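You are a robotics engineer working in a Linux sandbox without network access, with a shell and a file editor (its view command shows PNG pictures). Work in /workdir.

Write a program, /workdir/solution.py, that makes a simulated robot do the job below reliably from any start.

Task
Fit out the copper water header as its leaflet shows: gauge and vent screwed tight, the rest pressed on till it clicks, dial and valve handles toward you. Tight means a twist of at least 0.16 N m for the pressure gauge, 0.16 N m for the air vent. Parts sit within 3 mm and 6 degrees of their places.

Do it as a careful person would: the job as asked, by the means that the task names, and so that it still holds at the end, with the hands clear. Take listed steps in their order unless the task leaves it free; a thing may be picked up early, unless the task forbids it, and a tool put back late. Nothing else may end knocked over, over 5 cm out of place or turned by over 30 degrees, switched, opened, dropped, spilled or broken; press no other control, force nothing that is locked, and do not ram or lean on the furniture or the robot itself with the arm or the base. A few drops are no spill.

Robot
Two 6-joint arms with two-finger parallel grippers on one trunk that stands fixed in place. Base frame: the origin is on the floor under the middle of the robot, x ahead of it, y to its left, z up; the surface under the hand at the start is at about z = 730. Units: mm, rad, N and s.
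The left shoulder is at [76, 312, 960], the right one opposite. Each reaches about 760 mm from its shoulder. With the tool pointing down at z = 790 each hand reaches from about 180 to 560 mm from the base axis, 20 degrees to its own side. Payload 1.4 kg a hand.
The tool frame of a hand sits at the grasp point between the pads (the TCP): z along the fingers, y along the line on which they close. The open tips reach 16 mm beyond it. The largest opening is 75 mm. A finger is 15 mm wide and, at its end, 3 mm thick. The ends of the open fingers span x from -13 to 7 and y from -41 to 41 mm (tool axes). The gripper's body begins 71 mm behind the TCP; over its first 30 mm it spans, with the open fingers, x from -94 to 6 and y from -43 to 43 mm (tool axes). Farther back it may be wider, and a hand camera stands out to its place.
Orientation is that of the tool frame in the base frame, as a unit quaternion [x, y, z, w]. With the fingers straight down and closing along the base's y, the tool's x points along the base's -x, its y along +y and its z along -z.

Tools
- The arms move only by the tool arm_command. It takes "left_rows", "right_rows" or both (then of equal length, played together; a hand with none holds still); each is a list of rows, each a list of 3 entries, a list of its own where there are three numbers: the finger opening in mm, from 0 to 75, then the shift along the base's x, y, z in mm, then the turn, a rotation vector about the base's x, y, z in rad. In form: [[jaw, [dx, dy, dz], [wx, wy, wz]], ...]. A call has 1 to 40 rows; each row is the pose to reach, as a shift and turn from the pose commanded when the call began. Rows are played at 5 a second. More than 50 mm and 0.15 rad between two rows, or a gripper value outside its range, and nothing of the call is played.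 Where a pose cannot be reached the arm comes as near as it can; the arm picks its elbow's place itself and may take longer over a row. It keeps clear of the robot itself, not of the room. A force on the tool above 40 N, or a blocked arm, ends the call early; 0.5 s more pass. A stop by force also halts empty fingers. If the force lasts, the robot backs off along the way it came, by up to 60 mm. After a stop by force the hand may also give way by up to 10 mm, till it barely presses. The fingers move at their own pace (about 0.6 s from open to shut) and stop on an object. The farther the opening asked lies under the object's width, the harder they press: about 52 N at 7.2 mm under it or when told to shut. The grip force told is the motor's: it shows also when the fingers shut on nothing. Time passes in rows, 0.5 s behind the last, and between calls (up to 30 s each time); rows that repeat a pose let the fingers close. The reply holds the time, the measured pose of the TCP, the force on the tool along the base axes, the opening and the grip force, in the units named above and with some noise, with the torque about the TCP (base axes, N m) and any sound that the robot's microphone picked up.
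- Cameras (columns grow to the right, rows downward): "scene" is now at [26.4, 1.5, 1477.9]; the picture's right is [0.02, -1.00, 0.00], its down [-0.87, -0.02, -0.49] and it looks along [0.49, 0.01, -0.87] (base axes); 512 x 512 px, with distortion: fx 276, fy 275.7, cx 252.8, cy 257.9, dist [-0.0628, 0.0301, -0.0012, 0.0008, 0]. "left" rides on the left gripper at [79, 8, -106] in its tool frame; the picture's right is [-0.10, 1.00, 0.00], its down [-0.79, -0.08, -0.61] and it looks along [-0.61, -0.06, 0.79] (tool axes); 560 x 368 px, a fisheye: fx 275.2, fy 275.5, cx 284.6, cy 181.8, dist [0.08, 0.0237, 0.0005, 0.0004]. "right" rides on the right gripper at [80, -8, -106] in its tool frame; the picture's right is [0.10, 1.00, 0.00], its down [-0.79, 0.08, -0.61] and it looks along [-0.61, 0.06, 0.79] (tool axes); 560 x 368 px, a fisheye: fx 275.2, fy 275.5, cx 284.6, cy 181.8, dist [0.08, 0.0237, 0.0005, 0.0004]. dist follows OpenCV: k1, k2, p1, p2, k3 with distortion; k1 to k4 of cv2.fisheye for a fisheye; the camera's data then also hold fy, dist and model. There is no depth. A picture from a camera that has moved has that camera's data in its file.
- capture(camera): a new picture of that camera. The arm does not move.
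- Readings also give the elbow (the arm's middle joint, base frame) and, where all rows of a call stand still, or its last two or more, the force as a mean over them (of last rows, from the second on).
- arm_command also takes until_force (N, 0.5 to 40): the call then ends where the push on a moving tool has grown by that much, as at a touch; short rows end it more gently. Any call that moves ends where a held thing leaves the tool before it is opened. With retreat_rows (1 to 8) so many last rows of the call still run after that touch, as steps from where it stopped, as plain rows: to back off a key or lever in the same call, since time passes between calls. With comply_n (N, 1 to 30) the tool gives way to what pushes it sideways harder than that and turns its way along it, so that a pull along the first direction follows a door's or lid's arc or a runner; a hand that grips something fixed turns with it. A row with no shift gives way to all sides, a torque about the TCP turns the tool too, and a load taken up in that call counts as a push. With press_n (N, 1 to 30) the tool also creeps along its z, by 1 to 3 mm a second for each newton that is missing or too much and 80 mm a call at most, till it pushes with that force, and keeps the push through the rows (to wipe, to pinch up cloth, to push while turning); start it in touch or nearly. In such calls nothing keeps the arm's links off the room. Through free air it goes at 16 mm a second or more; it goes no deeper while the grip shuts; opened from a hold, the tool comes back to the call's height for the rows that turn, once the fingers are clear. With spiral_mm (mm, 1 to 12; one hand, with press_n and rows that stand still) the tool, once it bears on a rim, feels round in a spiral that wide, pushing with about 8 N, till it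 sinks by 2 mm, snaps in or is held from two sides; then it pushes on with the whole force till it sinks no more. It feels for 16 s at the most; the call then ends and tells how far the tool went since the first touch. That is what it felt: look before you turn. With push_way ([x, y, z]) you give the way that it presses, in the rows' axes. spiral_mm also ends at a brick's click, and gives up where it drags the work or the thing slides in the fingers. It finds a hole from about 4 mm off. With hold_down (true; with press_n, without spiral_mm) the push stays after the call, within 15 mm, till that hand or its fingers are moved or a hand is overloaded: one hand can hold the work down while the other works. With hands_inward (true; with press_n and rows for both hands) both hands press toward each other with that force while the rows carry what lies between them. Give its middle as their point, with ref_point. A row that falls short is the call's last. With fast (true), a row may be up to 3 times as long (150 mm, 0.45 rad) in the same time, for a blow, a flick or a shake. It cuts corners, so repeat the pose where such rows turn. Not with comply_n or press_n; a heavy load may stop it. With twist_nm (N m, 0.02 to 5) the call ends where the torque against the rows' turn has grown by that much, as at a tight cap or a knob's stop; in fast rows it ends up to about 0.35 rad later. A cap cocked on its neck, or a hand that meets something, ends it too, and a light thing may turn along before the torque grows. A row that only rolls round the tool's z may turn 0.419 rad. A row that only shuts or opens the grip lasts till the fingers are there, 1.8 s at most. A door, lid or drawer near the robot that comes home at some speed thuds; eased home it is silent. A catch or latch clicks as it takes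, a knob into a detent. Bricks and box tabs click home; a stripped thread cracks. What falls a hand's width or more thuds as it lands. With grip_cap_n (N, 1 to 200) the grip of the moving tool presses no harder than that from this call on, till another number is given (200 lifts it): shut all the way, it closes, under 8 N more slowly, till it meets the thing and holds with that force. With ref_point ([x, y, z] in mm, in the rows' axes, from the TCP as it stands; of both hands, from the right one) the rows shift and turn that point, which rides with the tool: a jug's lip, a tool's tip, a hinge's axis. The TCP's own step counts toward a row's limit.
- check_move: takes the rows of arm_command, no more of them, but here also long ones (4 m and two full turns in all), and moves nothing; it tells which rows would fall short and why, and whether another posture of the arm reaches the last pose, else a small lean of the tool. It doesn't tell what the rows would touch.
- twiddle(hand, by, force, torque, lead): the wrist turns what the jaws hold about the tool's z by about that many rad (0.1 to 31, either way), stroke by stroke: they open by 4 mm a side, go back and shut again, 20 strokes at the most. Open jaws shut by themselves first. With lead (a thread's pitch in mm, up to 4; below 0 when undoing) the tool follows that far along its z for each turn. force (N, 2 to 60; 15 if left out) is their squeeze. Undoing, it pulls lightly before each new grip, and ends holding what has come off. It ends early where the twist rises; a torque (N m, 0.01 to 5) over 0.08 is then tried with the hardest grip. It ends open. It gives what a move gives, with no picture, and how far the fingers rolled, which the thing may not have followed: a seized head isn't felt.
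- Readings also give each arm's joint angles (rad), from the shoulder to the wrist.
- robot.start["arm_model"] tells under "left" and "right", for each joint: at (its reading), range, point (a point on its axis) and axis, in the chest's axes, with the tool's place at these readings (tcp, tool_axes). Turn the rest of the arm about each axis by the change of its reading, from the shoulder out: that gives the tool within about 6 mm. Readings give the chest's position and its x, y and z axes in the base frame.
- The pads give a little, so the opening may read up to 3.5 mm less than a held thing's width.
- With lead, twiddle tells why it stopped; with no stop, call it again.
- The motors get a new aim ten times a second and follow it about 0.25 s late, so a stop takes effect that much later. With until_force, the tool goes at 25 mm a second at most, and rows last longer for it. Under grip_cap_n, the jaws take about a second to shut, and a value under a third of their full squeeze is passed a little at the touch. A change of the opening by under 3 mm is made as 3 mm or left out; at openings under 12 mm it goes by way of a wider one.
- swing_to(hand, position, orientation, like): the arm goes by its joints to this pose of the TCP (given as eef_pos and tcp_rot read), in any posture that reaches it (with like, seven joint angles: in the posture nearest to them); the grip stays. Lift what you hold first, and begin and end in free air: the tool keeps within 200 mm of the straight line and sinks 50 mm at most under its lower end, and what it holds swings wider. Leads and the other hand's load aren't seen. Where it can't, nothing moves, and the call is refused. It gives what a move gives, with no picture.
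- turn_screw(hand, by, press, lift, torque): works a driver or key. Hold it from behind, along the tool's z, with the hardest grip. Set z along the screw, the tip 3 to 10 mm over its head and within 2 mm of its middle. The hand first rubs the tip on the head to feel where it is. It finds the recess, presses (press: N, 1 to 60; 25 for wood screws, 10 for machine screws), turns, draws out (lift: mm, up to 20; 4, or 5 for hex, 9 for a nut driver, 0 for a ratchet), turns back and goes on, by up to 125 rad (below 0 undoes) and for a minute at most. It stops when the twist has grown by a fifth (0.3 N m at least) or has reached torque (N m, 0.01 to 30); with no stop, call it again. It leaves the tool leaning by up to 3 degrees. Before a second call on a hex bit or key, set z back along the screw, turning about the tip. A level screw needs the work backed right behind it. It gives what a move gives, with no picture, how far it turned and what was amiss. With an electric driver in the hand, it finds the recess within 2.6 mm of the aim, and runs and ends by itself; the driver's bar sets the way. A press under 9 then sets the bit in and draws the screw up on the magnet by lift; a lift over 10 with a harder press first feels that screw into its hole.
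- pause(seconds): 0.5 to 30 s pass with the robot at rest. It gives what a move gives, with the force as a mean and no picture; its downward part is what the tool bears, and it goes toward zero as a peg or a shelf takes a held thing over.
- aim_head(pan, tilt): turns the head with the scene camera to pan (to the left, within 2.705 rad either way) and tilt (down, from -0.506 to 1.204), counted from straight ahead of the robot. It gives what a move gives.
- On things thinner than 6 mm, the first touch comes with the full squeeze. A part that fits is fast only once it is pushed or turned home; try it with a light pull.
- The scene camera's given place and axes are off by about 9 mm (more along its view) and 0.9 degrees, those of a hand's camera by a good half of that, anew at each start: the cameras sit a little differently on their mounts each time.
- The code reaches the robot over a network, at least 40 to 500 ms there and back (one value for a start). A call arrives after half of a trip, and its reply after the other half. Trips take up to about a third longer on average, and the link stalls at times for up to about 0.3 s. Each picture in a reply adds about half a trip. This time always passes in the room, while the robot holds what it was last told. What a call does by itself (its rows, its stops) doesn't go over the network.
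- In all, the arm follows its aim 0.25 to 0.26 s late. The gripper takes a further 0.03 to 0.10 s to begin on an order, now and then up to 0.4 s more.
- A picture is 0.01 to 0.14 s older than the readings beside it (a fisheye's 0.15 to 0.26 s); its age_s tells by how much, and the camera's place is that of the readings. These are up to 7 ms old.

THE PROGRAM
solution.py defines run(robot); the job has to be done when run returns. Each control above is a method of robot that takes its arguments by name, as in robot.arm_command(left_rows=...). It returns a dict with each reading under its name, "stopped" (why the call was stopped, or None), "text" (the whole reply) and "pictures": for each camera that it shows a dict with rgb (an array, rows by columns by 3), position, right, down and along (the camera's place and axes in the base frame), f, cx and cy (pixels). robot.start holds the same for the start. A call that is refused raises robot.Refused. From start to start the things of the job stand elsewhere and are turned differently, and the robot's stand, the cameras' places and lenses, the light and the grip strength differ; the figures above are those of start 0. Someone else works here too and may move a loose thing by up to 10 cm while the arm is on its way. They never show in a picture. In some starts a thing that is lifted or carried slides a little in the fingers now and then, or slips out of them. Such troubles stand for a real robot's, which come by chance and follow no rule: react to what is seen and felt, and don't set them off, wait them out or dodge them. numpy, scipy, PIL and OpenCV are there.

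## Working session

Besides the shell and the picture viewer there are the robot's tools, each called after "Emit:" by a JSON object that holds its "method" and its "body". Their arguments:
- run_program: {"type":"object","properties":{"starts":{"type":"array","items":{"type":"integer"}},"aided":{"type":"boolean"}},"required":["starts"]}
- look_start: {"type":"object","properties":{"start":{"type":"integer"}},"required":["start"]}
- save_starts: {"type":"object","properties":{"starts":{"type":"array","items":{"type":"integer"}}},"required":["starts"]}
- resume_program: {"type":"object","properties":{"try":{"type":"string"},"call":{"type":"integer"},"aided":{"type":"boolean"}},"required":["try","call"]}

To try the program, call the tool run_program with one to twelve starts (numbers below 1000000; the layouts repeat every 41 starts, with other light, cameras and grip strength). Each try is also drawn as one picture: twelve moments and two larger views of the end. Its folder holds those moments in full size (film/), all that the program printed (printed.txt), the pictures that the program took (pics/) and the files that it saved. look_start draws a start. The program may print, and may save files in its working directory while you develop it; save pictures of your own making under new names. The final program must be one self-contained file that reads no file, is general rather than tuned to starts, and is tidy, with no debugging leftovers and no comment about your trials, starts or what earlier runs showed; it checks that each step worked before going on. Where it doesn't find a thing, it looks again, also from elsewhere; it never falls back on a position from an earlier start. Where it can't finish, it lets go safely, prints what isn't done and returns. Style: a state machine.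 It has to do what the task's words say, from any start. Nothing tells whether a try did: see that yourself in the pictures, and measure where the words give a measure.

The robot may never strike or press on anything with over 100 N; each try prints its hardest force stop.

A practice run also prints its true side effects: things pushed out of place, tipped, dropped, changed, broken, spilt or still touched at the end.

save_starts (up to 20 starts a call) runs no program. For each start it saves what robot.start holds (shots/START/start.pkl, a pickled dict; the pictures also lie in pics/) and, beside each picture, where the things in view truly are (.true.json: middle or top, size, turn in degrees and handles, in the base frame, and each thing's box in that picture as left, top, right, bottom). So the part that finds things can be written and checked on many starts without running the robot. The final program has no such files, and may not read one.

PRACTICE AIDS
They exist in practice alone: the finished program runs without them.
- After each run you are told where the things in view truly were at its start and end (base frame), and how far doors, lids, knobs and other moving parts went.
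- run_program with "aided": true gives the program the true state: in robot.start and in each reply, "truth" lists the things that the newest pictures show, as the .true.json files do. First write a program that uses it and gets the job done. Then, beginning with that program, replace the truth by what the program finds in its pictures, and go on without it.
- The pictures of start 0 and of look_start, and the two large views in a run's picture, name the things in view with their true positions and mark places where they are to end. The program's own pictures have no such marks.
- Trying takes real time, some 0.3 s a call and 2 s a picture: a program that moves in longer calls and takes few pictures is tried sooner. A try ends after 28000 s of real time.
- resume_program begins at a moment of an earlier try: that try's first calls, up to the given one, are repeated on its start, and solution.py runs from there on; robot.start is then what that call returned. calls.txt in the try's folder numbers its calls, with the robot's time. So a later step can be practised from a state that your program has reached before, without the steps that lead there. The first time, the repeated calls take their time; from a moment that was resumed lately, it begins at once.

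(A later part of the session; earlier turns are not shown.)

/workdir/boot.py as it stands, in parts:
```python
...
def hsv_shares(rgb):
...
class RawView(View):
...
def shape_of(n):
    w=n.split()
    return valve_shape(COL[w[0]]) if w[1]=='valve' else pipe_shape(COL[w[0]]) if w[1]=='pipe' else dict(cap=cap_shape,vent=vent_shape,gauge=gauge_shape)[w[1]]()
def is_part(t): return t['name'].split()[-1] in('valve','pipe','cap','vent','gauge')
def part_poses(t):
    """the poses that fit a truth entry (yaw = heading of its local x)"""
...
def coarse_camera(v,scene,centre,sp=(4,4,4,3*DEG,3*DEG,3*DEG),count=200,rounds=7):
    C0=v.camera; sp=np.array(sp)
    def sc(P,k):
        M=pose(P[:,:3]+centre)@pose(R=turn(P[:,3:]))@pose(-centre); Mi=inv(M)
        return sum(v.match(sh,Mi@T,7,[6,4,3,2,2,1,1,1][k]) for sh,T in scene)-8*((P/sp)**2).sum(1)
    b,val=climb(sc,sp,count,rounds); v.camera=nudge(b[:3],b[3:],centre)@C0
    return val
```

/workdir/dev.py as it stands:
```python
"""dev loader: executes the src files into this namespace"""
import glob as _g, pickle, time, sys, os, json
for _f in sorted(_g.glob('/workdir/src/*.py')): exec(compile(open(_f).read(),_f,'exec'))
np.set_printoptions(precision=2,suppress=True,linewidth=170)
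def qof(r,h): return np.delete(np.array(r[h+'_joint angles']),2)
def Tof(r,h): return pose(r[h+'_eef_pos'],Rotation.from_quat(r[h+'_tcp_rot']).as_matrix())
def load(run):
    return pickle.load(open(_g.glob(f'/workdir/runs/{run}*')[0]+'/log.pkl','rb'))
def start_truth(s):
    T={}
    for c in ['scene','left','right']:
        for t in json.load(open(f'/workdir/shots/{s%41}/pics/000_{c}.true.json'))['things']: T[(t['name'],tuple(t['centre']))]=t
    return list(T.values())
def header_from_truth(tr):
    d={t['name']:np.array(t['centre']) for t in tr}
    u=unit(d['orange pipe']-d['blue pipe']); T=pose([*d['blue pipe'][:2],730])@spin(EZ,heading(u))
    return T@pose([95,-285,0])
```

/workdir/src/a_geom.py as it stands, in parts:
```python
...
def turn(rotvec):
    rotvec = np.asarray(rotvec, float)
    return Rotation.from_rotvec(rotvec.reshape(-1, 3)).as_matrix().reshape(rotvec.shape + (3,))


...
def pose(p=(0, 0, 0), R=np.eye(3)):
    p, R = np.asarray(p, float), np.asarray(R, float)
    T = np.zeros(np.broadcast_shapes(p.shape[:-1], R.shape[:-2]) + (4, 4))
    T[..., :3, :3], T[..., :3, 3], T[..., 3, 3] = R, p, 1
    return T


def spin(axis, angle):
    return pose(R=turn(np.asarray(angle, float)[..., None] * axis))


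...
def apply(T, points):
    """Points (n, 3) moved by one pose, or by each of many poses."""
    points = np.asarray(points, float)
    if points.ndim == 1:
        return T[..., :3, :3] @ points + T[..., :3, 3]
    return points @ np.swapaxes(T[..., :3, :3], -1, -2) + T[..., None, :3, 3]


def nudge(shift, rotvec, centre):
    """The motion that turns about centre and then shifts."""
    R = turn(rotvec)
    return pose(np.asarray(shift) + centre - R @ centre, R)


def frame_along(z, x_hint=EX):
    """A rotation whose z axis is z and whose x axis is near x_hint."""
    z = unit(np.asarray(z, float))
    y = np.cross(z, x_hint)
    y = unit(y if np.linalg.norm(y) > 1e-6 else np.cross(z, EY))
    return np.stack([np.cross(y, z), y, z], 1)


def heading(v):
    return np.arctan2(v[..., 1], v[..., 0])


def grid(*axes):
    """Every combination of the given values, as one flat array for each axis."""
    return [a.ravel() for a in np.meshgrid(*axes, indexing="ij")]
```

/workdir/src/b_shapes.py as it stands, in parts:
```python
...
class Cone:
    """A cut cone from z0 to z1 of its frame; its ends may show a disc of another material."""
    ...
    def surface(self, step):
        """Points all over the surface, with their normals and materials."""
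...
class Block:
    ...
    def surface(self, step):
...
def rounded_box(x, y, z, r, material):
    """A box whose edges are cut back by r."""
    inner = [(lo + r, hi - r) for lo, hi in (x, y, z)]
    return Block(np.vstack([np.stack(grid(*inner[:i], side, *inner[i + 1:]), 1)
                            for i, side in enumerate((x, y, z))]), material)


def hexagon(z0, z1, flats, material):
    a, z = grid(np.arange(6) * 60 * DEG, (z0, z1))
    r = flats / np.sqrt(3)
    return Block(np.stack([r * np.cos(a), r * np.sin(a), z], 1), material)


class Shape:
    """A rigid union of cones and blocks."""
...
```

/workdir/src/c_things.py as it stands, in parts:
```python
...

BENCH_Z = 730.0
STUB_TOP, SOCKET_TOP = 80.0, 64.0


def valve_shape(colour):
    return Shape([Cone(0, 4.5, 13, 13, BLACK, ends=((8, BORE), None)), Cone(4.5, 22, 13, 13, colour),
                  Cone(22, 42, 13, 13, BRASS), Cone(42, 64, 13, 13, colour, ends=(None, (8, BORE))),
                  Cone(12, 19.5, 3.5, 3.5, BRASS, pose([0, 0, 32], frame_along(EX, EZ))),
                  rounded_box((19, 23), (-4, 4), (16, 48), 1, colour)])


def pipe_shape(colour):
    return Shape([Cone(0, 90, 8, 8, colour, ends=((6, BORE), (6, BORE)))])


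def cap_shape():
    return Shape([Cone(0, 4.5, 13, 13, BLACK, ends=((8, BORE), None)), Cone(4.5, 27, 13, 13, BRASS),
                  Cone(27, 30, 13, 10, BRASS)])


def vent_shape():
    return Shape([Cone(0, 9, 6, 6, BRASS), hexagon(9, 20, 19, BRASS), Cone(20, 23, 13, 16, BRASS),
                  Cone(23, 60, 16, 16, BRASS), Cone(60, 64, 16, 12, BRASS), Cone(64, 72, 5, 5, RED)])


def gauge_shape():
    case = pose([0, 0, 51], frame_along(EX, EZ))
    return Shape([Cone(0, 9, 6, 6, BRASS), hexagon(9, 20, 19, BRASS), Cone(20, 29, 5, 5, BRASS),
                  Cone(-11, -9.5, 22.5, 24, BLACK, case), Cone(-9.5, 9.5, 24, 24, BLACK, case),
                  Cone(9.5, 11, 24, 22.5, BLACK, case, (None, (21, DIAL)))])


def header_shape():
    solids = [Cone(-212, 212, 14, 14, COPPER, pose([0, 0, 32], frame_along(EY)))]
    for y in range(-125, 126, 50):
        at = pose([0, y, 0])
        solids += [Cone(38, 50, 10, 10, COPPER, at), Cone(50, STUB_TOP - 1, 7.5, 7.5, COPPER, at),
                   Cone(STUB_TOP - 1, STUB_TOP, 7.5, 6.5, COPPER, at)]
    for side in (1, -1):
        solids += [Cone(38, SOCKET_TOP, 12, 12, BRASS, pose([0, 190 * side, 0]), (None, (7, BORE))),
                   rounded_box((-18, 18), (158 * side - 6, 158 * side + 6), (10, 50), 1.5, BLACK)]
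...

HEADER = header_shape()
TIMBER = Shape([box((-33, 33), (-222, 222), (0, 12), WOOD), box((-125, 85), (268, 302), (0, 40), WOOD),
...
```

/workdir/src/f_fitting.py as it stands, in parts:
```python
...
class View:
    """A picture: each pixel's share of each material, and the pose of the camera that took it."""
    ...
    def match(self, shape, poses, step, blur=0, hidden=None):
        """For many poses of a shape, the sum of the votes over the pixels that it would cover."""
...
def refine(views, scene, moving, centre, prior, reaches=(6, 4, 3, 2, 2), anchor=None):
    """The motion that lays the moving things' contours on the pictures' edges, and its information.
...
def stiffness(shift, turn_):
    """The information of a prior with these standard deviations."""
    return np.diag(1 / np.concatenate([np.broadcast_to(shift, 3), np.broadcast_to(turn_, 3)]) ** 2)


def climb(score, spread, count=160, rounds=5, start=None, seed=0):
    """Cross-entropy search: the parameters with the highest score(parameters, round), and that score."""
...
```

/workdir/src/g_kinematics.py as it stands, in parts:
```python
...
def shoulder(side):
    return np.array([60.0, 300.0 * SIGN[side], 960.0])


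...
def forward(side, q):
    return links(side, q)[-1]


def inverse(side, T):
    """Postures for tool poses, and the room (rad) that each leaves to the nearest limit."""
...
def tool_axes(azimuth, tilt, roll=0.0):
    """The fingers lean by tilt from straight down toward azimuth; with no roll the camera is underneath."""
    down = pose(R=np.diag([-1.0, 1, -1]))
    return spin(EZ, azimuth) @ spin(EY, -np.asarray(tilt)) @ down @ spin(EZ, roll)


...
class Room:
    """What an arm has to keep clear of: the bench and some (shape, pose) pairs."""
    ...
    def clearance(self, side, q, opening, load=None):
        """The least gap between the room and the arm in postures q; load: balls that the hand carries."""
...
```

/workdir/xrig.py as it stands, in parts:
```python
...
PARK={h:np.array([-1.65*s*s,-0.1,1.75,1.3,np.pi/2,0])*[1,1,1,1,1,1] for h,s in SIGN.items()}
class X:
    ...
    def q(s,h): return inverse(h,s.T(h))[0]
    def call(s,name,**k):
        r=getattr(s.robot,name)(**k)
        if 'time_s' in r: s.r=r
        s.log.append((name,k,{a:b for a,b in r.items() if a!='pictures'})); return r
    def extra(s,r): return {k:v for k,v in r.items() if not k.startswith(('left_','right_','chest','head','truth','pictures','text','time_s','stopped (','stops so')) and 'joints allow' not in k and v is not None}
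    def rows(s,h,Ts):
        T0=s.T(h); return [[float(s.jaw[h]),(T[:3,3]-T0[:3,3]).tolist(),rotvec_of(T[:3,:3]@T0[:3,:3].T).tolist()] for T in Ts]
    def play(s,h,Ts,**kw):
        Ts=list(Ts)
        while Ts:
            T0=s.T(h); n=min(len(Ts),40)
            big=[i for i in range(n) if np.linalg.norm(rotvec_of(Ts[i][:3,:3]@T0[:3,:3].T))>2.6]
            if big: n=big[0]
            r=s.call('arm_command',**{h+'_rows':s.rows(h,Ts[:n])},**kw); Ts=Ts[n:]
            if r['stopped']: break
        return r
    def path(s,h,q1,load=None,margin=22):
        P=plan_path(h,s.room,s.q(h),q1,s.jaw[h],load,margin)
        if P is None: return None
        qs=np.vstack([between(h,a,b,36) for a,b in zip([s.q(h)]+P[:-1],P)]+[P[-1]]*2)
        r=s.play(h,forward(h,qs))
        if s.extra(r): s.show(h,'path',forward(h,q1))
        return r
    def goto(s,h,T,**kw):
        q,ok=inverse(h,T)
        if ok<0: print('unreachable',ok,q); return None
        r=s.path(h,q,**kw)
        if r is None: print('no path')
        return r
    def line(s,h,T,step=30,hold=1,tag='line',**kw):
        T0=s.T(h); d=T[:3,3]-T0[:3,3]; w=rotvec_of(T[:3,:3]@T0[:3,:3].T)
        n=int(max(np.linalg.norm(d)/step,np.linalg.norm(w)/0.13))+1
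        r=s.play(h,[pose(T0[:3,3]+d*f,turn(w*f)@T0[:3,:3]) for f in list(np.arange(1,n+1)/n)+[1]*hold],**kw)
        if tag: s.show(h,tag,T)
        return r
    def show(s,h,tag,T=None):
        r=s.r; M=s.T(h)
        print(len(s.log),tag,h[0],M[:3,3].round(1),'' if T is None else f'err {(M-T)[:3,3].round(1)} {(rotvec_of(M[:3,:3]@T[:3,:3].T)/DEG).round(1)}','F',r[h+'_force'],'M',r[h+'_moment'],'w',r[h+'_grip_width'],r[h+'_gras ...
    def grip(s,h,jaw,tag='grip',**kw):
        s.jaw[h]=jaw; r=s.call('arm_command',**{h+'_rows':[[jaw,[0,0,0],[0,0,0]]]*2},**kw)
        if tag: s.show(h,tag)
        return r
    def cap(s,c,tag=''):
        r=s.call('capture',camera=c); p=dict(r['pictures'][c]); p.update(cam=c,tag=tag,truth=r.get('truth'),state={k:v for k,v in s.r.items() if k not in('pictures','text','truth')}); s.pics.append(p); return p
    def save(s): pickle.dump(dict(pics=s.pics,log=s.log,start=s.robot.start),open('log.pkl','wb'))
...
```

View /workdir/v/a.png

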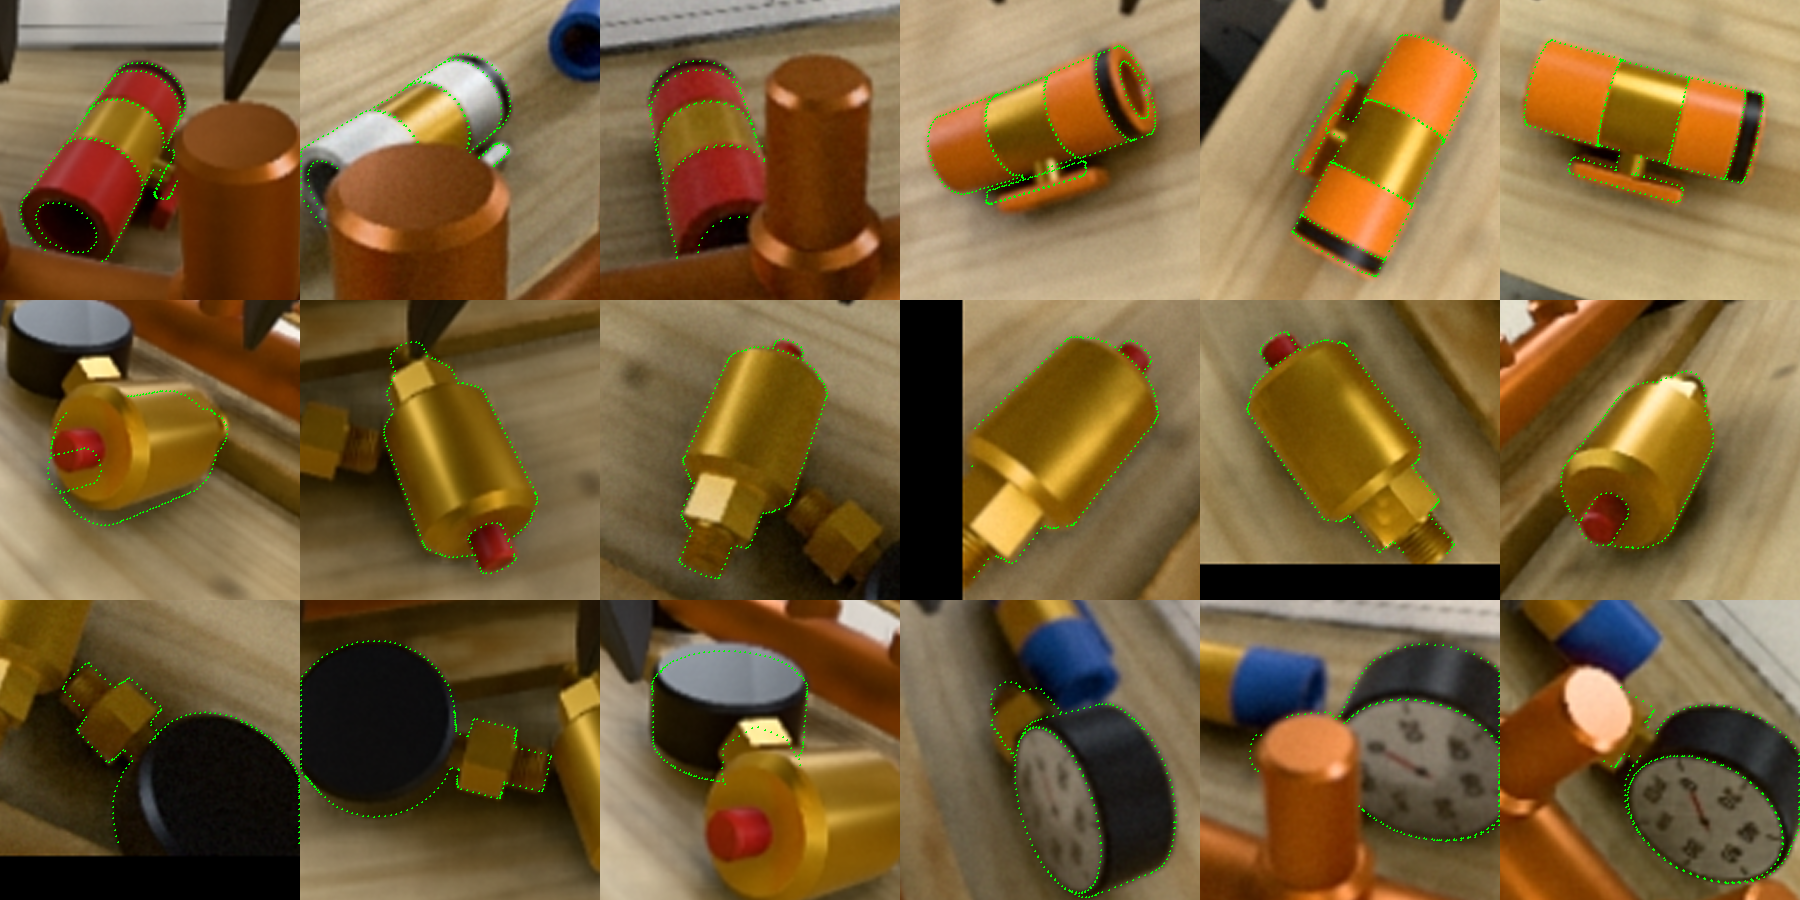

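```bash
cd /workdir && python - <<'E'
import re
s=open('src/c_things.py').read()
a=s.index('BENCH_Z = 730.0'); b=s.index('HEADER = header_shape()')
s=s[:a]+'''BENCH_Z = 730.0
STUB_TOP, SOCKET_TOP = 81.0, 65.0


def collet(material):
    return [Cone(0, 1, 12.9, 12.9, material, ends=((8.2, BORE), None)), Cone(1, 5.5, 13, 13, BLACK)]


def threaded_foot():
    return [Cone(0, 11, 5.6, 5.6, BRASS), hexagon(11, 23, 18, BRASS)]


def valve_shape(colour):
    return Shape(collet(colour) + [
        Cone(5.5, 22, 12.9, 12.9, colour), Cone(22, 42, 12.6, 12.6, BRASS),
        Cone(42, 64, 12.9, 12.9, colour, ends=(None, (8.2, BORE))),
        Cone(12, 18.5, 3, 3, BRASS, pose([0, 0, 32], frame_along(EX, EZ))),
        rounded_box((18, 23), (-4, 4), (16, 48), 1.3, colour)])


def pipe_shape(colour):
    return Shape([Cone(0, 90, 7.7, 7.7, colour, ends=((5.7, BORE), (5.7, BORE)))])


def cap_shape():
    return Shape(collet(BRASS) + [Cone(5.5, 26.8, 12.9, 12.9, BRASS), Cone(26.8, 30, 12.9, 10, BRASS)])


def vent_shape():
    return Shape(threaded_foot() + [Cone(23, 26, 13, 15.8, BRASS), Cone(26, 60, 15.8, 15.8, BRASS),
                                    Cone(60, 63, 15.8, 13, BRASS), Cone(63, 72, 4.6, 4.6, RED)])


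def gauge_shape():
    case = pose([0, 0, 51], frame_along(EX, EZ))
    return Shape(threaded_foot() + [
        Cone(23, 29, 5, 5, BRASS), Cone(-11, -9.5, 22.3, 23.8, BLACK, case), Cone(-9.5, 9.5, 23.8, 23.8, BLACK, case),
        Cone(9.5, 11, 23.8, 22.5, BLACK, case, (None, (21.9, DIAL)))])


def header_shape():
    solids = [Cone(-213, 213, 14.1, 14.1, COPPER, pose([0, 0, 33.1], frame_along(EY)))]
    for y in range(-125, 126, 50):
        at = pose([0, y, 0])
        solids += [Cone(38, 53, 10.4, 10.4, COPPER, at), Cone(53, 55, 10.4, 8.4, COPPER, at),
                   Cone(55, STUB_TOP - 1, 7.7, 7.7, COPPER, at), Cone(STUB_TOP - 1, STUB_TOP, 7.7, 6.7, COPPER, at)]
    for side in (1, -1):
        solids += [Cone(38, SOCKET_TOP, 11.9, 11.9, BRASS, pose([0, 190 * side, 0]), (None, (6.5, BORE))),
                   rounded_box((-20, 20), (158 * side - 7.2, 158 * side + 7.2), (12, 49.7), 1.5, BLACK)]
    return Shape(solids)


'''+s[b:]
open('src/c_things.py','w').write(s)
E
cat > t1.py <<'E'
from boot import *
for s in range(41):
    tr=start_truth(s)
    try: H=header_from_truth(tr)
    except Exception as e: print(s,'?');continue
    print(s,H[:2,3].round().astype(int),' '.join(f"{t['name'][0]}{t['name'].split()[-1][0]}({t['centre'][0]:.0f},{t['centre'][1]:.0f}{'' if t['tilt'] in(0,90) else ',t%d'%t['tilt']})" for t in tr if is_part(t) and 'pipe' not in t['name']))
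E
python t1.py
```

```text
0 [510 -20] rv(587,54) bv(604,-237) wv(597,-128) ov(587,157) sc(602,-58) sc(432,-202) pg(451,19,t83) av(431,-34)
1 [ 560 -120] rv(395,143) bv(653,-122) wv(401,-183) ov(386,19) sc(390,-111) sc(517,-443) pg(630,-182,t69) av(486,-112)
2 [ 360 -120] rv(456,-240) bv(201,108) wv(342,-452) ov(417,-146) sc(478,151) sc(316,-364) pg(312,-284,t94) av(458,-301)
3 [460 -70] rv(533,-308) bv(325,-21) wv(579,-339) ov(339,-118) sc(396,-161) sc(543,-105) pg(596,-287) av(421,-314)
4 [560  30] rv(501,136) bv(453,223) wv(378,-216) ov(419,-12) sc(421,135) sc(679,100) pg(453,-204) av(473,-65)
5 [460  30] rv(539,-209) bv(403,92) wv(596,-29) ov(402,270) sc(562,51) sc(293,-257) pg(400,-202) av(501,-300)
6 [510 -70] rv(334,-334) bv(685,228) wv(364,140) ov(440,79) sc(418,-60) sc(330,-233) pg(564,-131,t85) av(443,-134)
7 [460  30] rv(573,171) bv(518,-135) wv(580,-14) ov(355,367) sc(343,182) sc(278,51) pg(364,-4) av(355,-168)
8 [ 460 -120] rv(293,26) bv(390,80) wv(306,-327) ov(278,-416) sc(348,-213) sc(555,-55) pg(356,-78) av(532,-362)
9 [510 -70] rv(351,-195) bv(454,78) wv(617,-106) ov(334,226) sc(347,106) sc(647,-44) pg(575,-218) av(287,-380)
10 [460 -70] rv(404,-38) bv(276,-10) wv(374,-136) ov(522,31) sc(282,-84) sc(320,-254) pg(526,-55) av(428,-306,t74)
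11 [360 -20] rv(257,-122) bv(276,-204) wv(494,-232) ov(456,-47) sc(248,108) sc(412,-240) pg(199,-334) av(570,-206)
12 [460 -20] rv(517,213) bv(575,-86) wv(285,-354) ov(553,81) sc(313,164) sc(383,111) pg(280,-250) av(361,-230)
13 [410 -70] rv(343,-20) bv(483,65) wv(286,-208) ov(465,-5) sc(485,-113) sc(485,-307) pg(255,-37) av(260,-397)
14 [410 -20] rv(338,60) bv(251,95) wv(555,-161) ov(437,338) sc(551,140) sc(240,-118) pg(226,-77,t69) av(294,-204)
15 [510 -70] rv(360,-374) bv(569,0) wv(604,-312) ov(361,-272) sc(600,132) sc(370,120) pg(460,-72,t82) av(317,-146)
16 [410  30] rv(556,-12) bv(549,95) wv(228,279) ov(336,68) sc(475,-20) sc(575,-190) pg(238,-176) av(266,-73)
17 [510 -70] rv(622,-87) bv(350,-14) wv(361,-232) ov(382,-133) sc(333,112) sc(680,-363) pg(626,-299) av(604,-16)
18 [ 510 -120] rv(365,-320) bv(591,121) wv(354,17) ov(435,47) sc(439,-100) sc(383,-78) pg(585,-171) av(625,-431)
19 [510 -70] rv(345,136) bv(423,3) wv(377,-186) ov(363,-96) sc(453,-103) sc(373,-269) pg(625,-281) av(593,-184)
20 [460 -20] rv(343,-125) bv(306,192) wv(305,1) ov(573,143) sc(370,14) sc(553,-53) pg(512,-238,t76) av(581,-227)
21 [ 276 -446] rv(426,-475) bv(302,-325) wv(468,-365) ov(331,-179) sc(367,-515) sc(232,-371) pg(243,-518) av(299,-545)
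22 [510 -20] rv(374,158) bv(416,-20) wv(616,-169) ov(418,-228) sc(441,121) sc(383,60) pg(372,-66) av(336,-226)
23 [360 -20] rv(476,81) bv(505,280) wv(404,-208) ov(475,-7) sc(182,98) sc(235,25) pg(228,-244) av(455,-108)
24 [ 510 -120] rv(321,-130) bv(389,-19) wv(357,-223) ov(447,-142) sc(399,43) sc(600,-57) pg(613,-301) av(359,-310)
25 [410 -20] rv(535,-125) bv(549,176) wv(272,28) ov(505,86) sc(468,-99) sc(500,-23) pg(451,-248,t108) av(208,-144)
26 [510 -70] rv(399,-127) bv(320,94) wv(298,-90) ov(363,-241) sc(615,60) sc(399,9) pg(543,-297,t111) av(437,-134)
27 [460 -70] rv(613,160) bv(562,-99) wv(342,-180) ov(288,45) sc(494,290) sc(383,-107) pg(347,-308) av(308,-80)
28 [510  30] rv(357,82) bv(439,11) wv(658,-22) ov(637,247) sc(343,230) sc(433,104) pg(628,-226) av(627,-123)
29 [ 510 -120] rv(376,8) bv(347,217) wv(365,-188) ov(600,-44) sc(353,96) sc(361,-267) pg(461,-95,t84) av(364,-352)
30 [410 -70] rv(294,123) bv(522,-61) wv(511,-193) ov(305,-81) sc(501,38) sc(303,-293) pg(274,-171) av(327,-231)
31 [ 360 -120] rv(355,117) bv(493,-23) wv(479,-304) ov(468,69) sc(244,25) sc(280,-149) pg(332,-350,t103) av(445,-252)
32 [510  30] rv(631,190) bv(391,368) wv(649,-122) ov(463,-78) sc(640,268) sc(589,10) pg(316,27) av(453,-202)
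33 [510 -70] rv(608,-14) bv(607,-225) wv(333,-331) ov(326,66) sc(700,96) sc(393,-231) pg(387,-293) av(450,-283)
34 [ 460 -170] rv(518,-265) bv(321,-159) wv(379,-289) ov(294,-436) sc(563,-44) sc(477,-504) pg(568,-292) av(575,-170)
35 [460  30] rv(306,127) bv(524,-69) wv(576,102) ov(333,-158) sc(262,-67) sc(347,-87) pg(359,-11) av(589,-53)
36 [460 -70] rv(352,-78) bv(320,274) wv(355,4) ov(287,-315) sc(539,-190) sc(275,-99) pg(349,-158) av(561,2)
37 [410 -70] rv(530,-52) bv(520,91) wv(523,-269) ov(476,-28) sc(523,29) sc(236,-249) pg(522,-127) av(530,-203)
38 [ 510 -120] rv(406,-34) bv(528,226) wv(589,-47) ov(341,75) sc(648,138) sc(332,-71) pg(458,-328,t77) av(390,-318)
39 [460  30] rv(400,-51) bv(281,285) wv(518,-206) ov(338,389) sc(594,280) sc(370,84) pg(566,-15) av(298,-222)
40 [510 -20] rv(321,154) bv(358,-138) wv(618,89) ov(615,-38) sc(628,261) sc(343,-290) pg(462,-210,t92) av(585,-347)
```

```bash
cd /workdir && cat > aid.py <<'E'
"""throw-away aided harness for mechanics experiments"""
from boot import *
MS=pickle.load(open('/workdir/fing.pkl','rb'))[1]
PAD=np.array([[7.4,15.5],[-3.9,15.5],[-12,3],[-19,-8],[7.4,-8]])
def grasp(psi,beta,low,inset=8.):
    """tool in the part's frame: the finger's lowest point at height low, the axis inset mm within the tip"""
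    R=tool_axes(psi,beta); p=np.stack([PAD[:,0],0*PAD[:,0],PAD[:,1]],1); p=apply(R,p)
    a=np.array([np.cos(psi),np.sin(psi),0]); tip=p[:2]@a
    mid=tip.mean()+(-np.sign(beta))*min(abs(beta)/(45*DEG),1)*(inset-4)
    return pose(-mid*a+EZ*(low-p[:,2].min()))@R
class A(X):
    def __init__(s,robot,st):
        X.__init__(s,robot); s.M={h:MS[h,st] for h in SIGN}; s.dq={h:np.zeros(6) for h in SIGN}; s.st=st; s.G=None
        s.H=H=header_from_truth(start_truth(st))
        s.things=[(HEADER,H),(TIMBER,H),(OTHER_KIT,H),(Shape([box((150,500),(-400,400),(0,265),PAPER)]),H)]
        s.parts={}
        if os.path.exists(f'/workdir/state{st}.pkl') and robot.start['time_s']>1: s.parts,s.dq,s.G=pickle.load(open(f'/workdir/state{st}.pkl','rb'))
        else:
            for t in start_truth(st):
                if is_part(t): s.parts[t['name']+('2' if t['name'] in s.parts else '')]=part_poses(t)[0]
        s.mkroom()
    def keep(s): pickle.dump((s.parts,s.dq,s.G),open(f'/workdir/state{s.st}.pkl','wb')); s.save(); print('KEEP at call',len(s.log))
    def shape(s,n): return shape_of(n.rstrip('2'))
    def mkroom(s,*but): s.room=Room(s.things+[(s.shape(n),T) for n,T in s.parts.items() if n not in but])
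    def true(s,h): return forward(h,s.q(h)+s.dq[h])
    def aim(s,h,T): return forward(h,inverse(h,T)[0]-s.dq[h])
    def go(s,h,T,**k): return s.goto(h,s.aim(h,T),**k)
    def to(s,h,T,**k): return s.line(h,s.aim(h,T),**k)
    def see(s,h,tag='',held=None,wide=False,but=()):
        p=s.cap(h,tag); C=s.true(h)@s.M[h]; tcp=s.true(h)[:3,3]; sh=hsv_shares(p['rgb'])
        scene=[(HEADER,s.H)]+[(s.shape(n),T) for n,T in s.parts.items() if n!=held and n not in but]
        v=View(p,sh,C); coarse_camera(v,scene,tcp,(4,4,4,3*DEG,3*DEG,3*DEG) if wide else (2,2,2,1*DEG,1*DEG,1*DEG),120,6)
        v=RawView(p,None,v.camera); n=len(scene)
        occ=[(s.shape(held),v.camera@inv(s.M[h])@inv(s.G))] if held else []
        M,I=refine([v],scene+occ,range(n),tcp,stiffness(3,1.5*DEG),(4,3,2,2,1.5)); v.camera=inv(M)@v.camera; v.shares=None
        T=v.camera@inv(s.M[h]); old=s.true(h); s.dq[h]=inverse(h,T)[0]-s.q(h); p['C']=v.camera
        msg=f'see {len(s.pics)-1} {tag} corr {(T-old)[:3,3].round(1)} dq {(s.dq[h]/DEG).round(1)}'
        s.v,s.sh=v,sh
        if held:
            P=s.fit(held,T@inv(s.G),False,scene); s.G=inv(P)@T; s.parts[held]=P
            msg+=f' | held foot {apply(inv(s.H),P[:3,3]).round(1)} axis {(P[:3,2][:2]/DEG).round(1)} x {heading(P[:3,0])/DEG:.0f}'+s.truth_of(held)
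        p['scene']=dict(s.parts); print(msg); return v
    def truth_of(s,n):
        c=apply(s.parts[n],s.shape(n).centre); t=[t for t in s.pics[-1]['truth'] if t['name']==n.rstrip('2')]
        if not t: return ' not in truth'
        t=min(t,key=lambda t:np.linalg.norm(t['centre']-c)); return f" TRUTH {apply(inv(s.H),t['centre']).round(0)} yaw {t['yaw']} tilt {t['tilt']}"
    def fit(s,n,P,coarse=True,scene=(),sp=(2,2,2,3*DEG,3*DEG,3*DEG)):
        sh=s.shape(n); c=apply(P,sh.centre); v=View(s.pics[-1],s.sh,s.v.camera); sp=np.array(sp)
        if coarse:
            def sc(Q,k): return v.match(sh,pose(Q[:,:3]+c)@pose(R=turn(Q[:,3:]))@pose(-c)@P,3,[3,2,2,1,1][k])-3*((Q/sp)**2).sum(1)
            b,_=climb(sc,sp,100,5); P=nudge(b[:3],b[3:],c)@P
        M,I=refine([s.v],[(sh,P)]+list(scene),[0],c,stiffness(1.5,3*DEG),(4,3,2,2,1.5)); return M@P
    def locate(s,h,n):
        """resolve the lying part's flip and refine it"""
        P=s.parts[n]; sh=s.shape(n); mid=np.array([0,0,32 if 'valve' in n else 36 if 'vent' in n else 37.5])
        t=[t for t in start_truth(s.st) if t['name']==n.rstrip('2')][0]; c=np.array(t['centre']); C=[]
        for a in np.arange(0,360,6)*DEG:
            for ro in ((69,-69) if 'valve' in n else (0,180) if 'gauge' in n else (0,30)):
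                T=spin(EZ,a)@spin(EY,np.pi/2)@spin(EZ,ro*DEG); C.append(pose(c)@T@pose(-mid-[5*('valve' in n),0,0]))
        C=np.array(C); v=View(s.pics[-1],s.sh,s.v.camera); m=v.match(sh,C,2,1); s.parts[n]=s.fit(n,C[np.argmax(m)],True,sp=(1,1,.3,.5*DEG,.5*DEG,3*DEG))
        print('locate',n,s.parts[n][:3,3].round(1),s.parts[n][:3,2].round(2),s.parts[n][:3,0].round(2))
    def look(s,h,p,dist=110):
        for tilt in(0,15,30):
            T=pose(p)@tool_axes(heading(p-shoulder(h)),tilt*DEG)@pose([-dist*.55,0,-dist*.8]); q,ok=inverse(h,T)
            if ok>.05 and s.room.clearance(h,q,75)>10: return s.go(h,T)
        print('no look')
    def choose(s,h,n,poses,psis,betas,low,opening,inset=8.,roll=0):
        """the grasp with the most room at all the poses"""
        s.mkroom(n); ps,be=grid(psis,betas); G=np.array([grasp(a,b,low,inset) for a,b in zip(ps,be)]); sc=np.full(len(G),9.)
        for P in poses:
            T=P@G; q,ok=inverse(h,T); ok=np.minimum(ok,inverse(h,pose([0,0,30])@T)[1]); k=ok>.03; cl=np.full(len(G),-9.); cl[k]=s.room.clearance(h,q[k],opening)
            sc=np.minimum(sc,np.minimum(ok*10,(cl-1)))
        i=np.argmax(sc-.3*np.abs(be)); print('choose',n,'psi %.0f beta %.0f score %.1f'%(ps[i]/DEG,be[i]/DEG,sc[i])); return G[i],sc[i]
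    def pick(s,h,n,G,opening,**k):
        s.mkroom(); s.jaw[h]=opening; T=s.parts[n]@G; s.go(h,T@pose([0,0,-45])); s.see(h,'pre',but=[n]); s.parts[n]=s.fit(n,s.parts[n],sp=(1,1,.3,.5*DEG,.5*DEG,2*DEG)); T=s.parts[n]@G
        s.to(h,T@pose([0,0,-15]),hold=3,tag=None); s.see(h,'near'); s.to(h,T,hold=2,step=10); s.grip(h,0.,**k); s.G=G; s.mkroom(n)
        s.to(h,pose([0,0,25])@s.true(h),hold=3,step=10,tag='lift'); s.see(h,'lifted',n)
    def load(s,n):
        p=s.shape(n).surface(9)[0]; return apply(inv(s.G),p),np.full(len(p),1.)
    def carry(s,h,n,P,up=25,tries=2):
        s.go(h,pose([0,0,up])@P@s.G,load=s.load(n)); s.see(h,'above',n,True)
        for k in range(tries): s.to(h,pose([0,0,4])@P@s.G,hold=3,step=10,tag=None); s.see(h,'servo',n)
    def cmd(s,h,rows,tag='',**k):
        r=s.call('arm_command',**{h+'_rows':[[float(s.jaw[h]),list(map(float,d)),list(map(float,w))] for d,w in rows]},**k); s.show(h,tag+str(k)); return r
    def release(s,h,opening,back=35):
        s.grip(h,opening,tag='open'); s.to(h,s.true(h)@pose([0,0,-back]),hold=3,step=12,tag='back'); s.mkroom()
Z3=np.zeros(3)
E
cat > e1.py <<'E'
from aid import *
def run(robot):
  x=A(robot,30); H=x.H; h='right'
  try:
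    x.path('left',PARK['left'])
    n=min(('stop cap','stop cap2'),key=lambda n:x.parts[n][1,3])
    lying=[m for m in x.parts if any(k in m for k in('valve','vent','gauge'))]
    x.look(h,np.array([330,-170,740.]),150); x.see(h,'survey',wide=True,but=lying)
    for m in('orange valve','air vent','pressure gauge','white valve','blue valve'): x.locate(h,m)
    goal=H@pose([0,-125,STUB_TOP])
    G,_=x.choose(h,n,[x.parts[n],goal,goal@pose([0,0,-26])],np.arange(-180,180,10)*DEG,[0],12,40)
    x.pick(h,n,G,50)
    x.carry(h,n,goal)
    x.keep()
    x.cmd(h,[(-EZ*k*2,Z3) for k in range(1,20)],'down',until_force=8); x.see(h,'touch',n)
    x.cmd(h,[(Z3,Z3)]*10,'press',press_n=10); x.see(h,'p10',n)
    x.cmd(h,[(Z3,Z3)]*10,'press',press_n=20); x.see(h,'p20',n)
    x.cmd(h,[(Z3,Z3)]*10,'press',press_n=30); x.see(h,'p30',n)
    x.release(h,45); x.see(h,'after'); print(x.truth_of(n))
  finally: x.save()
E
cat > solution.py <<'E'
import sys; sys.path.insert(0,'/workdir')
import e1
def run(robot): e1.run(robot)
E
cat > t1.py <<'E'
from aid import *
for b in(0,20,45,-20,-38):
    G=grasp(0,b*DEG,49); print(b,G[:3,3], apply(inv(G),[[0,0,49],[0,0,64]])[:,[0,2]].ravel())
E
python t1.py
```

```text
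0 [ 1.75  0.   64.5 ] [ 1.75 15.5   1.75  0.5 ]
20 [-1.88  0.   66.1 ] [ 4.08 16.71 -1.05  2.61]
45 [-5.72  0.   65.19] [ 7.4  15.5  -3.2   4.89]
-20 [ 5.17  0.   64.9 ] [-0.58 16.71  4.55  2.61]
-38 [ 7.54  0.   63.62] [-3.05 16.16  6.18  4.34]
```

Emit:
{"method": "run_program", "body": {"starts": [30], "aided": true}}

```text
start 30: the program ran to its end; ended at 55 s after 29 calls; force stops 0; side effects: none; picture: runs/008_start30/film.png
truly, at the start (base frame, mm): red valve middle [294.0, 123.0, 741.0], turned -156.0 degrees; red pipe middle [415.0, 215.0, 781.0], turned 90.0 degrees; blue valve middle [522.0, -61.0, 741.0], turned 4.0 degrees; blue pipe middle [315.0, 215.0, 781.0], turned 90.0 degrees; white valve middle [511.0, -193.0, 741.0], turned -126.0 degrees; white pipe middle [365.0, 215.0, 781.0], turned 90.0 degrees; orange valve middle [305.0, -81.0, 741.0], turned 72.0 degrees; orange pipe middle [465.0, 215.0, 781.0], turned 90.0 degrees; stop cap middle [501.0, 38.0, 745.0], turned 157.0 degrees; stop cap middle [303.0, -293.0, 745.0], turned -104.0 degrees; pressure gauge middle [274.0, -171.0, 741.0], turned -58.0 degrees; air vent middle [327.0, -231.0, 746.0], turned 177.0 degrees; thumb nut middle [305.0, 335.0, 737.0], turned 90.0 degrees; thumb nut middle [375.0, 335.0, 737.0], turned 90.0 degrees; red crank middle [485.0, 328.0, 745.0], turned -90.0 degrees
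truly, at the end (base frame, mm): red valve middle [294.0, 123.0, 741.0], turned -156.0 degrees; red pipe middle [415.0, 215.0, 781.0], turned 90.0 degrees; blue valve middle [522.0, -61.0, 741.0], turned 4.0 degrees; blue pipe middle [315.0, 215.0, 781.0], turned 90.0 degrees; white valve middle [511.0, -193.0, 741.0], turned -126.0 degrees; white pipe middle [365.0, 215.0, 781.0], turned 90.0 degrees; orange valve middle [305.0, -81.0, 741.0], turned 72.0 degrees; orange pipe middle [465.0, 215.0, 781.0], turned 90.0 degrees; stop cap middle [501.0, 38.0, 745.0], turned 157.0 degrees; stop cap middle [410.0, -195.0, 805.0], turned 90.0 degrees; pressure gauge middle [274.0, -171.0, 741.0], turned -58.0 degrees; air vent middle [327.0, -231.0, 746.0], turned 177.0 degrees; leaflet middle [705.0, 2.0, 863.0], turned -88.0 degrees; clear cover middle [270.0, 508.0, 746.0], turned -90.0 degrees
 0.6, -1.7] M [0.02, -0.03, -0.02] w 24.9 49.8 
see 3 lifted corr [-0.2  0.4  0.5] dq [ 0.5 -0.1 -0.1  0.   1.  -1.1] | held foot [-106.6 -224.5   22.8] axis [-1.1  0.1] x 167 TRUTH [-106. -223.   38.] yaw -103.0 tilt 0
see 4 above corr [-0.4 -0.7 -1.2] dq [ 0.4  0.8 -1.2  1.3  1.1 -1.1] | held foot [  -1.5 -124.5  105.8] axis [1.  0.3] x 0 TRUTH [  -1. -124.  122.] yaw 90.0 tilt 1
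see 5 servo corr [-0.2 -0.1  0.2] dq [ 0.5  0.8 -1.2  1.4  1.2 -1.2] | held foot [  -0.4 -125.2   86. ] axis [ 0.8 -0.4] x -0 TRUTH [   0. -125.  102.] yaw 90.0 tilt 0
see 6 servo corr [ 0.2 -1.5 -0.8] dq [ 0.2  0.8 -1.1  1.2  1.2 -1.1] | held foot [  -0.6 -126.9   82.7] axis [0.  0.2] x -0 TRUTH [  -1. -127.   99.] yaw 90.0 tilt 1
KEEP at call 18
19 down{'until_force': 8} r [ 411.  -195.1  820.5]  F [-0.1, 0.1, 0.9] M [0.0, 0.0, 0.02] w 24.9 50.0 {'stopped': "stopped in row 15 (right hand): the force on the tool changed by as much as was asked; the commanded pose now lies on the row's line, as far along as the tool got", 'stopped in row 15 (right hand)': "the force on the tool changed by as much as was asked; the commanded pose now lies on the row's line, as far along as the tool got"}
see 7 touch corr [0.5 0.6 0.6] dq [ 0.2  0.9 -1.2  1.3  1.  -1.3] | held foot [   0.5 -125.3   59.9] axis [-0.7 -0.1] x -0 TRUTH [   0. -125.   76.] yaw 90.0 tilt 0
21 press{'press_n': 10} r [ 410.9 -194.2  819. ]  F [0.0, -2.5, 10.9] M [-0.11, 0.02, -0.01] w 24.9 49.4 
see 8 p10 corr [ 0.2 -0.6  1.3] dq [ 0.1  0.6 -1.1  1.3  0.9 -1.2] | held foot [   0.5 -125.    59.5] axis [-0.6 -0.2] x -0 TRUTH [   0. -125.   76.] yaw 90.0 tilt 0
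23 press{'press_n': 20} r [ 410.  -194.5  817.1]  F [1.7, -3.9, 20.9] M [-0.24, 0.2, 0.01] w 24.9 49.9 {'heard': 'snap'}
see 9 p20 corr [0.8 0.  0.9] dq [ 0.1  0.6 -1.4  1.5  1.  -1.2] | held foot [   0.3 -125.3   58.6] axis [-0.7  0.2] x -0 TRUTH [   0. -125.   75.] yaw 90.0 tilt 0
25 press{'press_n': 30} r [ 407.1 -195.   812. ]  F [-1.7, -4.2, 28.5] M [-0.24, 0.06, 0.0] w 24.9 50.1 
see 10 p30 corr [2.8 0.4 5.1] dq [ 0.1 -0.1 -1.5  1.5  0.9 -1.1] | held foot [   0.2 -125.2   58.8] axis [-0.8  0.2] x -0 TRUTH [   0. -125.   75.] yaw 90.0 tilt 0
27 open r [ 410.6 -194.3  819.2]  F [-0.9, -0.9, 0.4] M [0.01, 0.02, -0.01] w 45.0 0.0 
28 back r [ 412.2 -196.   833.9] err [  1.4  -1.  -19.9] [-1.3 -0.5 -0. ] F [0.4, 0.0, -1.1] M [0.02, -0.01, 0.0] w 45.0 0.0 
see 11 after corr [-3.4  0.3 -8. ] dq [ 0.3  0.9 -1.1  1.2  1.1 -1.2]
 TRUTH [   0. -125.   75.] yaw 90.0 tilt 0
```

```bash
cd /workdir && head -12 runs/008_start30/printed.txt | cut -c1-260; cat runs/008_start30/calls.txt | tail -12; python - <<'E'
from dev import *
L=load('008_start30')
for n,k,r in L['log'][22:]:
    if n!='capture': print(n,{a:(np.round([[*b[1],*b[2]] for b in v],1)[[0,-1]].tolist() if 'rows' in a else v) for a,v in k.items()}); print(r['text'][:1500] if r['time_s']>47 else '')
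E
```

```text
see 0 survey corr [ 0.8 -1.9 -1.3] dq [ 0.6  0.9 -1.   1.1  1.7 -1.1]
locate orange valve [273.6 -75.7 741.1] [ 0.95 -0.31  0.  ] [ 0.28  0.87 -0.41]
locate air vent [ 290.7 -230.8  746. ] [ 1.   -0.01 -0.  ] [ 0.    0.5  -0.87]
locate pressure gauge [ 236.5 -171.   741. ] [1. 0. 0.] [ 0.  0. -1.]
locate white valve [ 540.5 -207.9  742.4] [-0.81  0.58 -0.  ] [-0.54 -0.76 -0.35]
locate blue valve [515.  -29.9 743.5] [ 0.08 -1.   -0.01] [ 0.93  0.08 -0.37]
choose stop cap2 psi -70 beta 0 score 5.7
see 1 pre corr [0.3 1.8 1.3] dq [ 0.6  0.6 -1.1  1.3  1.1 -0.9]
see 2 near corr [ 0.2 -0.6 -0.7] dq [ 0.6  0.6 -0.8  0.7  1.4 -0.6]
8 line r [ 299.4 -291.8  757.7] err [ 0.1 -0.4  0.1] [-0.2 -0.1 -0.3] F [-0.4, 0.2, 0.9] M [0.0, 0.03, -0.02] w 50.1 0.0 
9 grip r [ 299.4 -292.5  758.1]  F [0.2, -0.2, 2.1] M [0.03, 0.01, -0.02] w 24.9 49.5 
10 lift r [ 300.5 -292.3  780.4] err [ 1.1  0.2 -2.4] [ 0. -0.  0.] F [-0.1, 0.6, -1.7] M [0.02, -0.03, -0.02] w 24.9 49.8 
18 33.8 s capture
19 38.4 s arm_command
20 38.6 s capture
21 42.1 s arm_command
22 42.2 s capture
23 45.8 s arm_command
24 46.0 s capture
25 49.4 s arm_command
26 49.6 s capture
27 52.8 s arm_command
28 54.7 s arm_command
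29 54.8 s capture
arm_command {'right_rows': [[0.0, 0.0, 0.0, 0.0, 0.0, 0.0], [0.0, 0.0, 0.0, 0.0, 0.0, 0.0]], 'press_n': 20}

arm_command {'right_rows': [[0.0, 0.0, 0.0, 0.0, 0.0, 0.0], [0.0, 0.0, 0.0, 0.0, 0.0, 0.0]], 'press_n': 30}
time_s: 49.4
left_eef_pos: [43.0, 545.2, 1017.1]
left_tcp_rot: [0.733, -0.674, -0.07, -0.062]
left_force: [0.7, 0.5, 0.2]
left_mean force: [0.04, 0.89, 0.25]
left_moment: [-0.03, 0.0, 0.02]
left_grip_width: 75.0
left_grasp_force: 0.0
left_joint angles: [-1.639, -0.096, 0.0, 1.754, 1.295, 1.576, 0.014]
left_elbow: [59.9, 294.8, 1223.0]
right_eef_pos: [407.1, -195.0, 812.0]
right_tcp_rot: [0.585, 0.811, 0.012, -0.009]
right_force: [-1.7, -4.2, 28.5]
right_mean force: [-1.21, -4.65, 27.98]
right_moment: [-0.24, 0.06, 0.0]
right_grip_width: 24.9
right_grasp_force: 50.1
right_joint angles: [0.161, 0.531, 0.0, 1.854, 0.754, 1.541, 1.41]
right_elbow: [212.0, -276.2, 1188.1]
right joints allow a turn about the tool's z of: [0.524, -3.665]
chest position: [-0.4, -0.0, 960.1]
chest axes: [[1.0, 0.0, 0.0004], [0.0, 1.0, -0.0001], [-0.0004, 0.0001, 1.0]]
head pan, tilt: [0.023, 1.131]
arm_command {'right_rows': [[0, 0, 0, 0, 0, 0], [0, 0, 0, 0, 0, 0]]}
time_s: 52.8
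left_eef_pos: [43.0, 545.2, 1017.1]
left_tcp_rot: [0.733, -0.674, -0.07, -0.062]
left_force: [-0.6, 0.6, 0.0]
left_mean force: [-0.12, 0.74, 0.51]
left_moment: [0.0, -0.03, 0.02]
left_grip_width: 75.0
left_grasp_force: 0.1
left_joint angles: [-1.639, -0.096, 0.0, 1.754, 1.295, 1.576, 0.014]
left_elbow: [59.9, 294.8, 1223.0]
right_eef_pos: [410.6, -194.3, 819.2]
right_tcp_rot: [0.586, 0.81, 0.019, -0.006]
right_force: [-0.9, -0.9, 0.4]
right_mean force: [-0.93, -0.4, 0.0]
right_moment: [0.01, 0.02, -0.01]
right_grip_width: 45.0
right_grasp_force: 0.0
right_joint angles: [0.157, 0.517, 0.0, 1.845, 0.763, 1.536, 1.408]
right_elbow: [207.9, -276.1, 1190.2]
right joints allow a turn about the tool's z of: [0.524, -3.665]
chest position: [-0.0, -0.1, 960.1]
chest axes: [[1.0, 0.0, 0.0], [0.0, 1.0, 0.0], [0.0, 0.0, 1.0]]
head pan, tilt: [0.023, 1.131]
arm_command {'right_rows': [[0.1, -0.2, 11.5, 0.0, -0.0, -0.0], [0.2, -0.7, 34.6, 0.0, -0.0, -0.0]]}
time_s: 54.7
left_eef_pos: [43.0, 545.2, 1017.1]
left_tcp_rot: [0.733, -0.674, -0.07, -0.062]
left_force: [0.6, 0.5, 1.2]
left_mean force: [-0.05, 0.3, 0.42]
left_moment: [-0.02, 0.01, 0.01]
left_grip_width: 75.0
left_grasp_force: 0.0
left_joint angles: [-1.639, -0.096, 0.0, 1.754, 1.295, 1.576, 0.014]
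left_elbow: [59.9, 294.8, 1223.0]
right_eef_pos: [412.2, -196.0, 833.9]
right_tcp_rot: [0.586, 0.81, 0.012, 0.004]
right_force: [0.4, 0.0, -1.1]
right_mean force: [0.5, 0.1, -1.56]
right_moment: [0.02, -0.01, 0.0]
right_grip_width: 45.0
right_grasp_force: 0.0
right_joint angles: [0.164, 0.487, 0.0, 1.817, 0.813, 1.56, 1.415]
right_elbow: [202.0, -277.1, 1193.1]
right joints allow a turn about the tool's z of: [0.524, -3.665]
chest position: [-0.0, -0.1, 960.1]
chest axes: [[1.0, 0.0, 0.0], [0.0, 1.0, 0.0], [0.0, 0.0, 1.0]]
head pan, tilt: [0.023, 1.131]
```

```bash
cd /workdir && sed -i "s/return {k:v for k,v in r.items() if not k.startswith(('left_','right_','chest','head','truth','pictures','text','time_s','stopped (','stops so'))/return {k:(v[:70] if k=='stopped' else v) for k,v in r.items() if not k.startswith(('left_','right_','chest','head','truth','pictures','text','time_s','stopped (','stopped in','stops so'))/" xrig.py && cat > e1.py <<'E'
from aid import *
def run(robot):
  x=A(robot,30); H=x.H; h='right'
  try:
    n=min(('stop cap','stop cap2'),key=lambda n:x.parts[n][1,3]); x.mkroom(n)
    goal=H@pose([0,-125,STUB_TOP]); x.jaw[h]=0.
    for off in([3,0,0],[0,4,0],[-5,2,0]):
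        x.to(h,pose(np.array(off)+[0,0,5])@goal@x.G,hold=2,step=10,tag='off'); x.see(h,'off',n)
        r=x.cmd(h,[(-EZ*k*2,Z3) for k in range(1,9)],'down',until_force=6)
        if r['stopped']:
            r=x.cmd(h,[(Z3,Z3)]*2,'spiral',press_n=8,spiral_mm=5); x.see(h,'spiral',n)
            x.cmd(h,[(Z3,Z3)]*2,'still')
        x.cmd(h,[(EZ*k*5,Z3) for k in (1,2,3,4,5,6,6)],'up')
    x.to(h,pose([0,0,5])@goal@x.G,hold=2,step=10,tag='on')
    x.cmd(h,[(-EZ*k*2,Z3) for k in range(1,20)],'down',until_force=6)
    for f in(12,14,16,18,20,30): r=x.cmd(h,[(Z3,Z3)]*8,'press',press_n=f)
    x.call('pause',seconds=1); x.show(h,'pause')
    x.cmd(h,[(Z3,Z3)]*3,'still')
    x.cmd(h,[(EZ*1,Z3)]*3,'up1')
    x.cmd(h,[(EZ*5,Z3)]*3,'up5')
    x.grip(h,45.)
    x.cmd(h,[(Z3,Z3)]*3,'still')
    x.cmd(h,[(EZ*5,Z3)]*3,'up5')
    x.cmd(h,[(EZ*20,Z3)]*3,'up20')
  finally: x.save()
E
```

```text
(no output)
```

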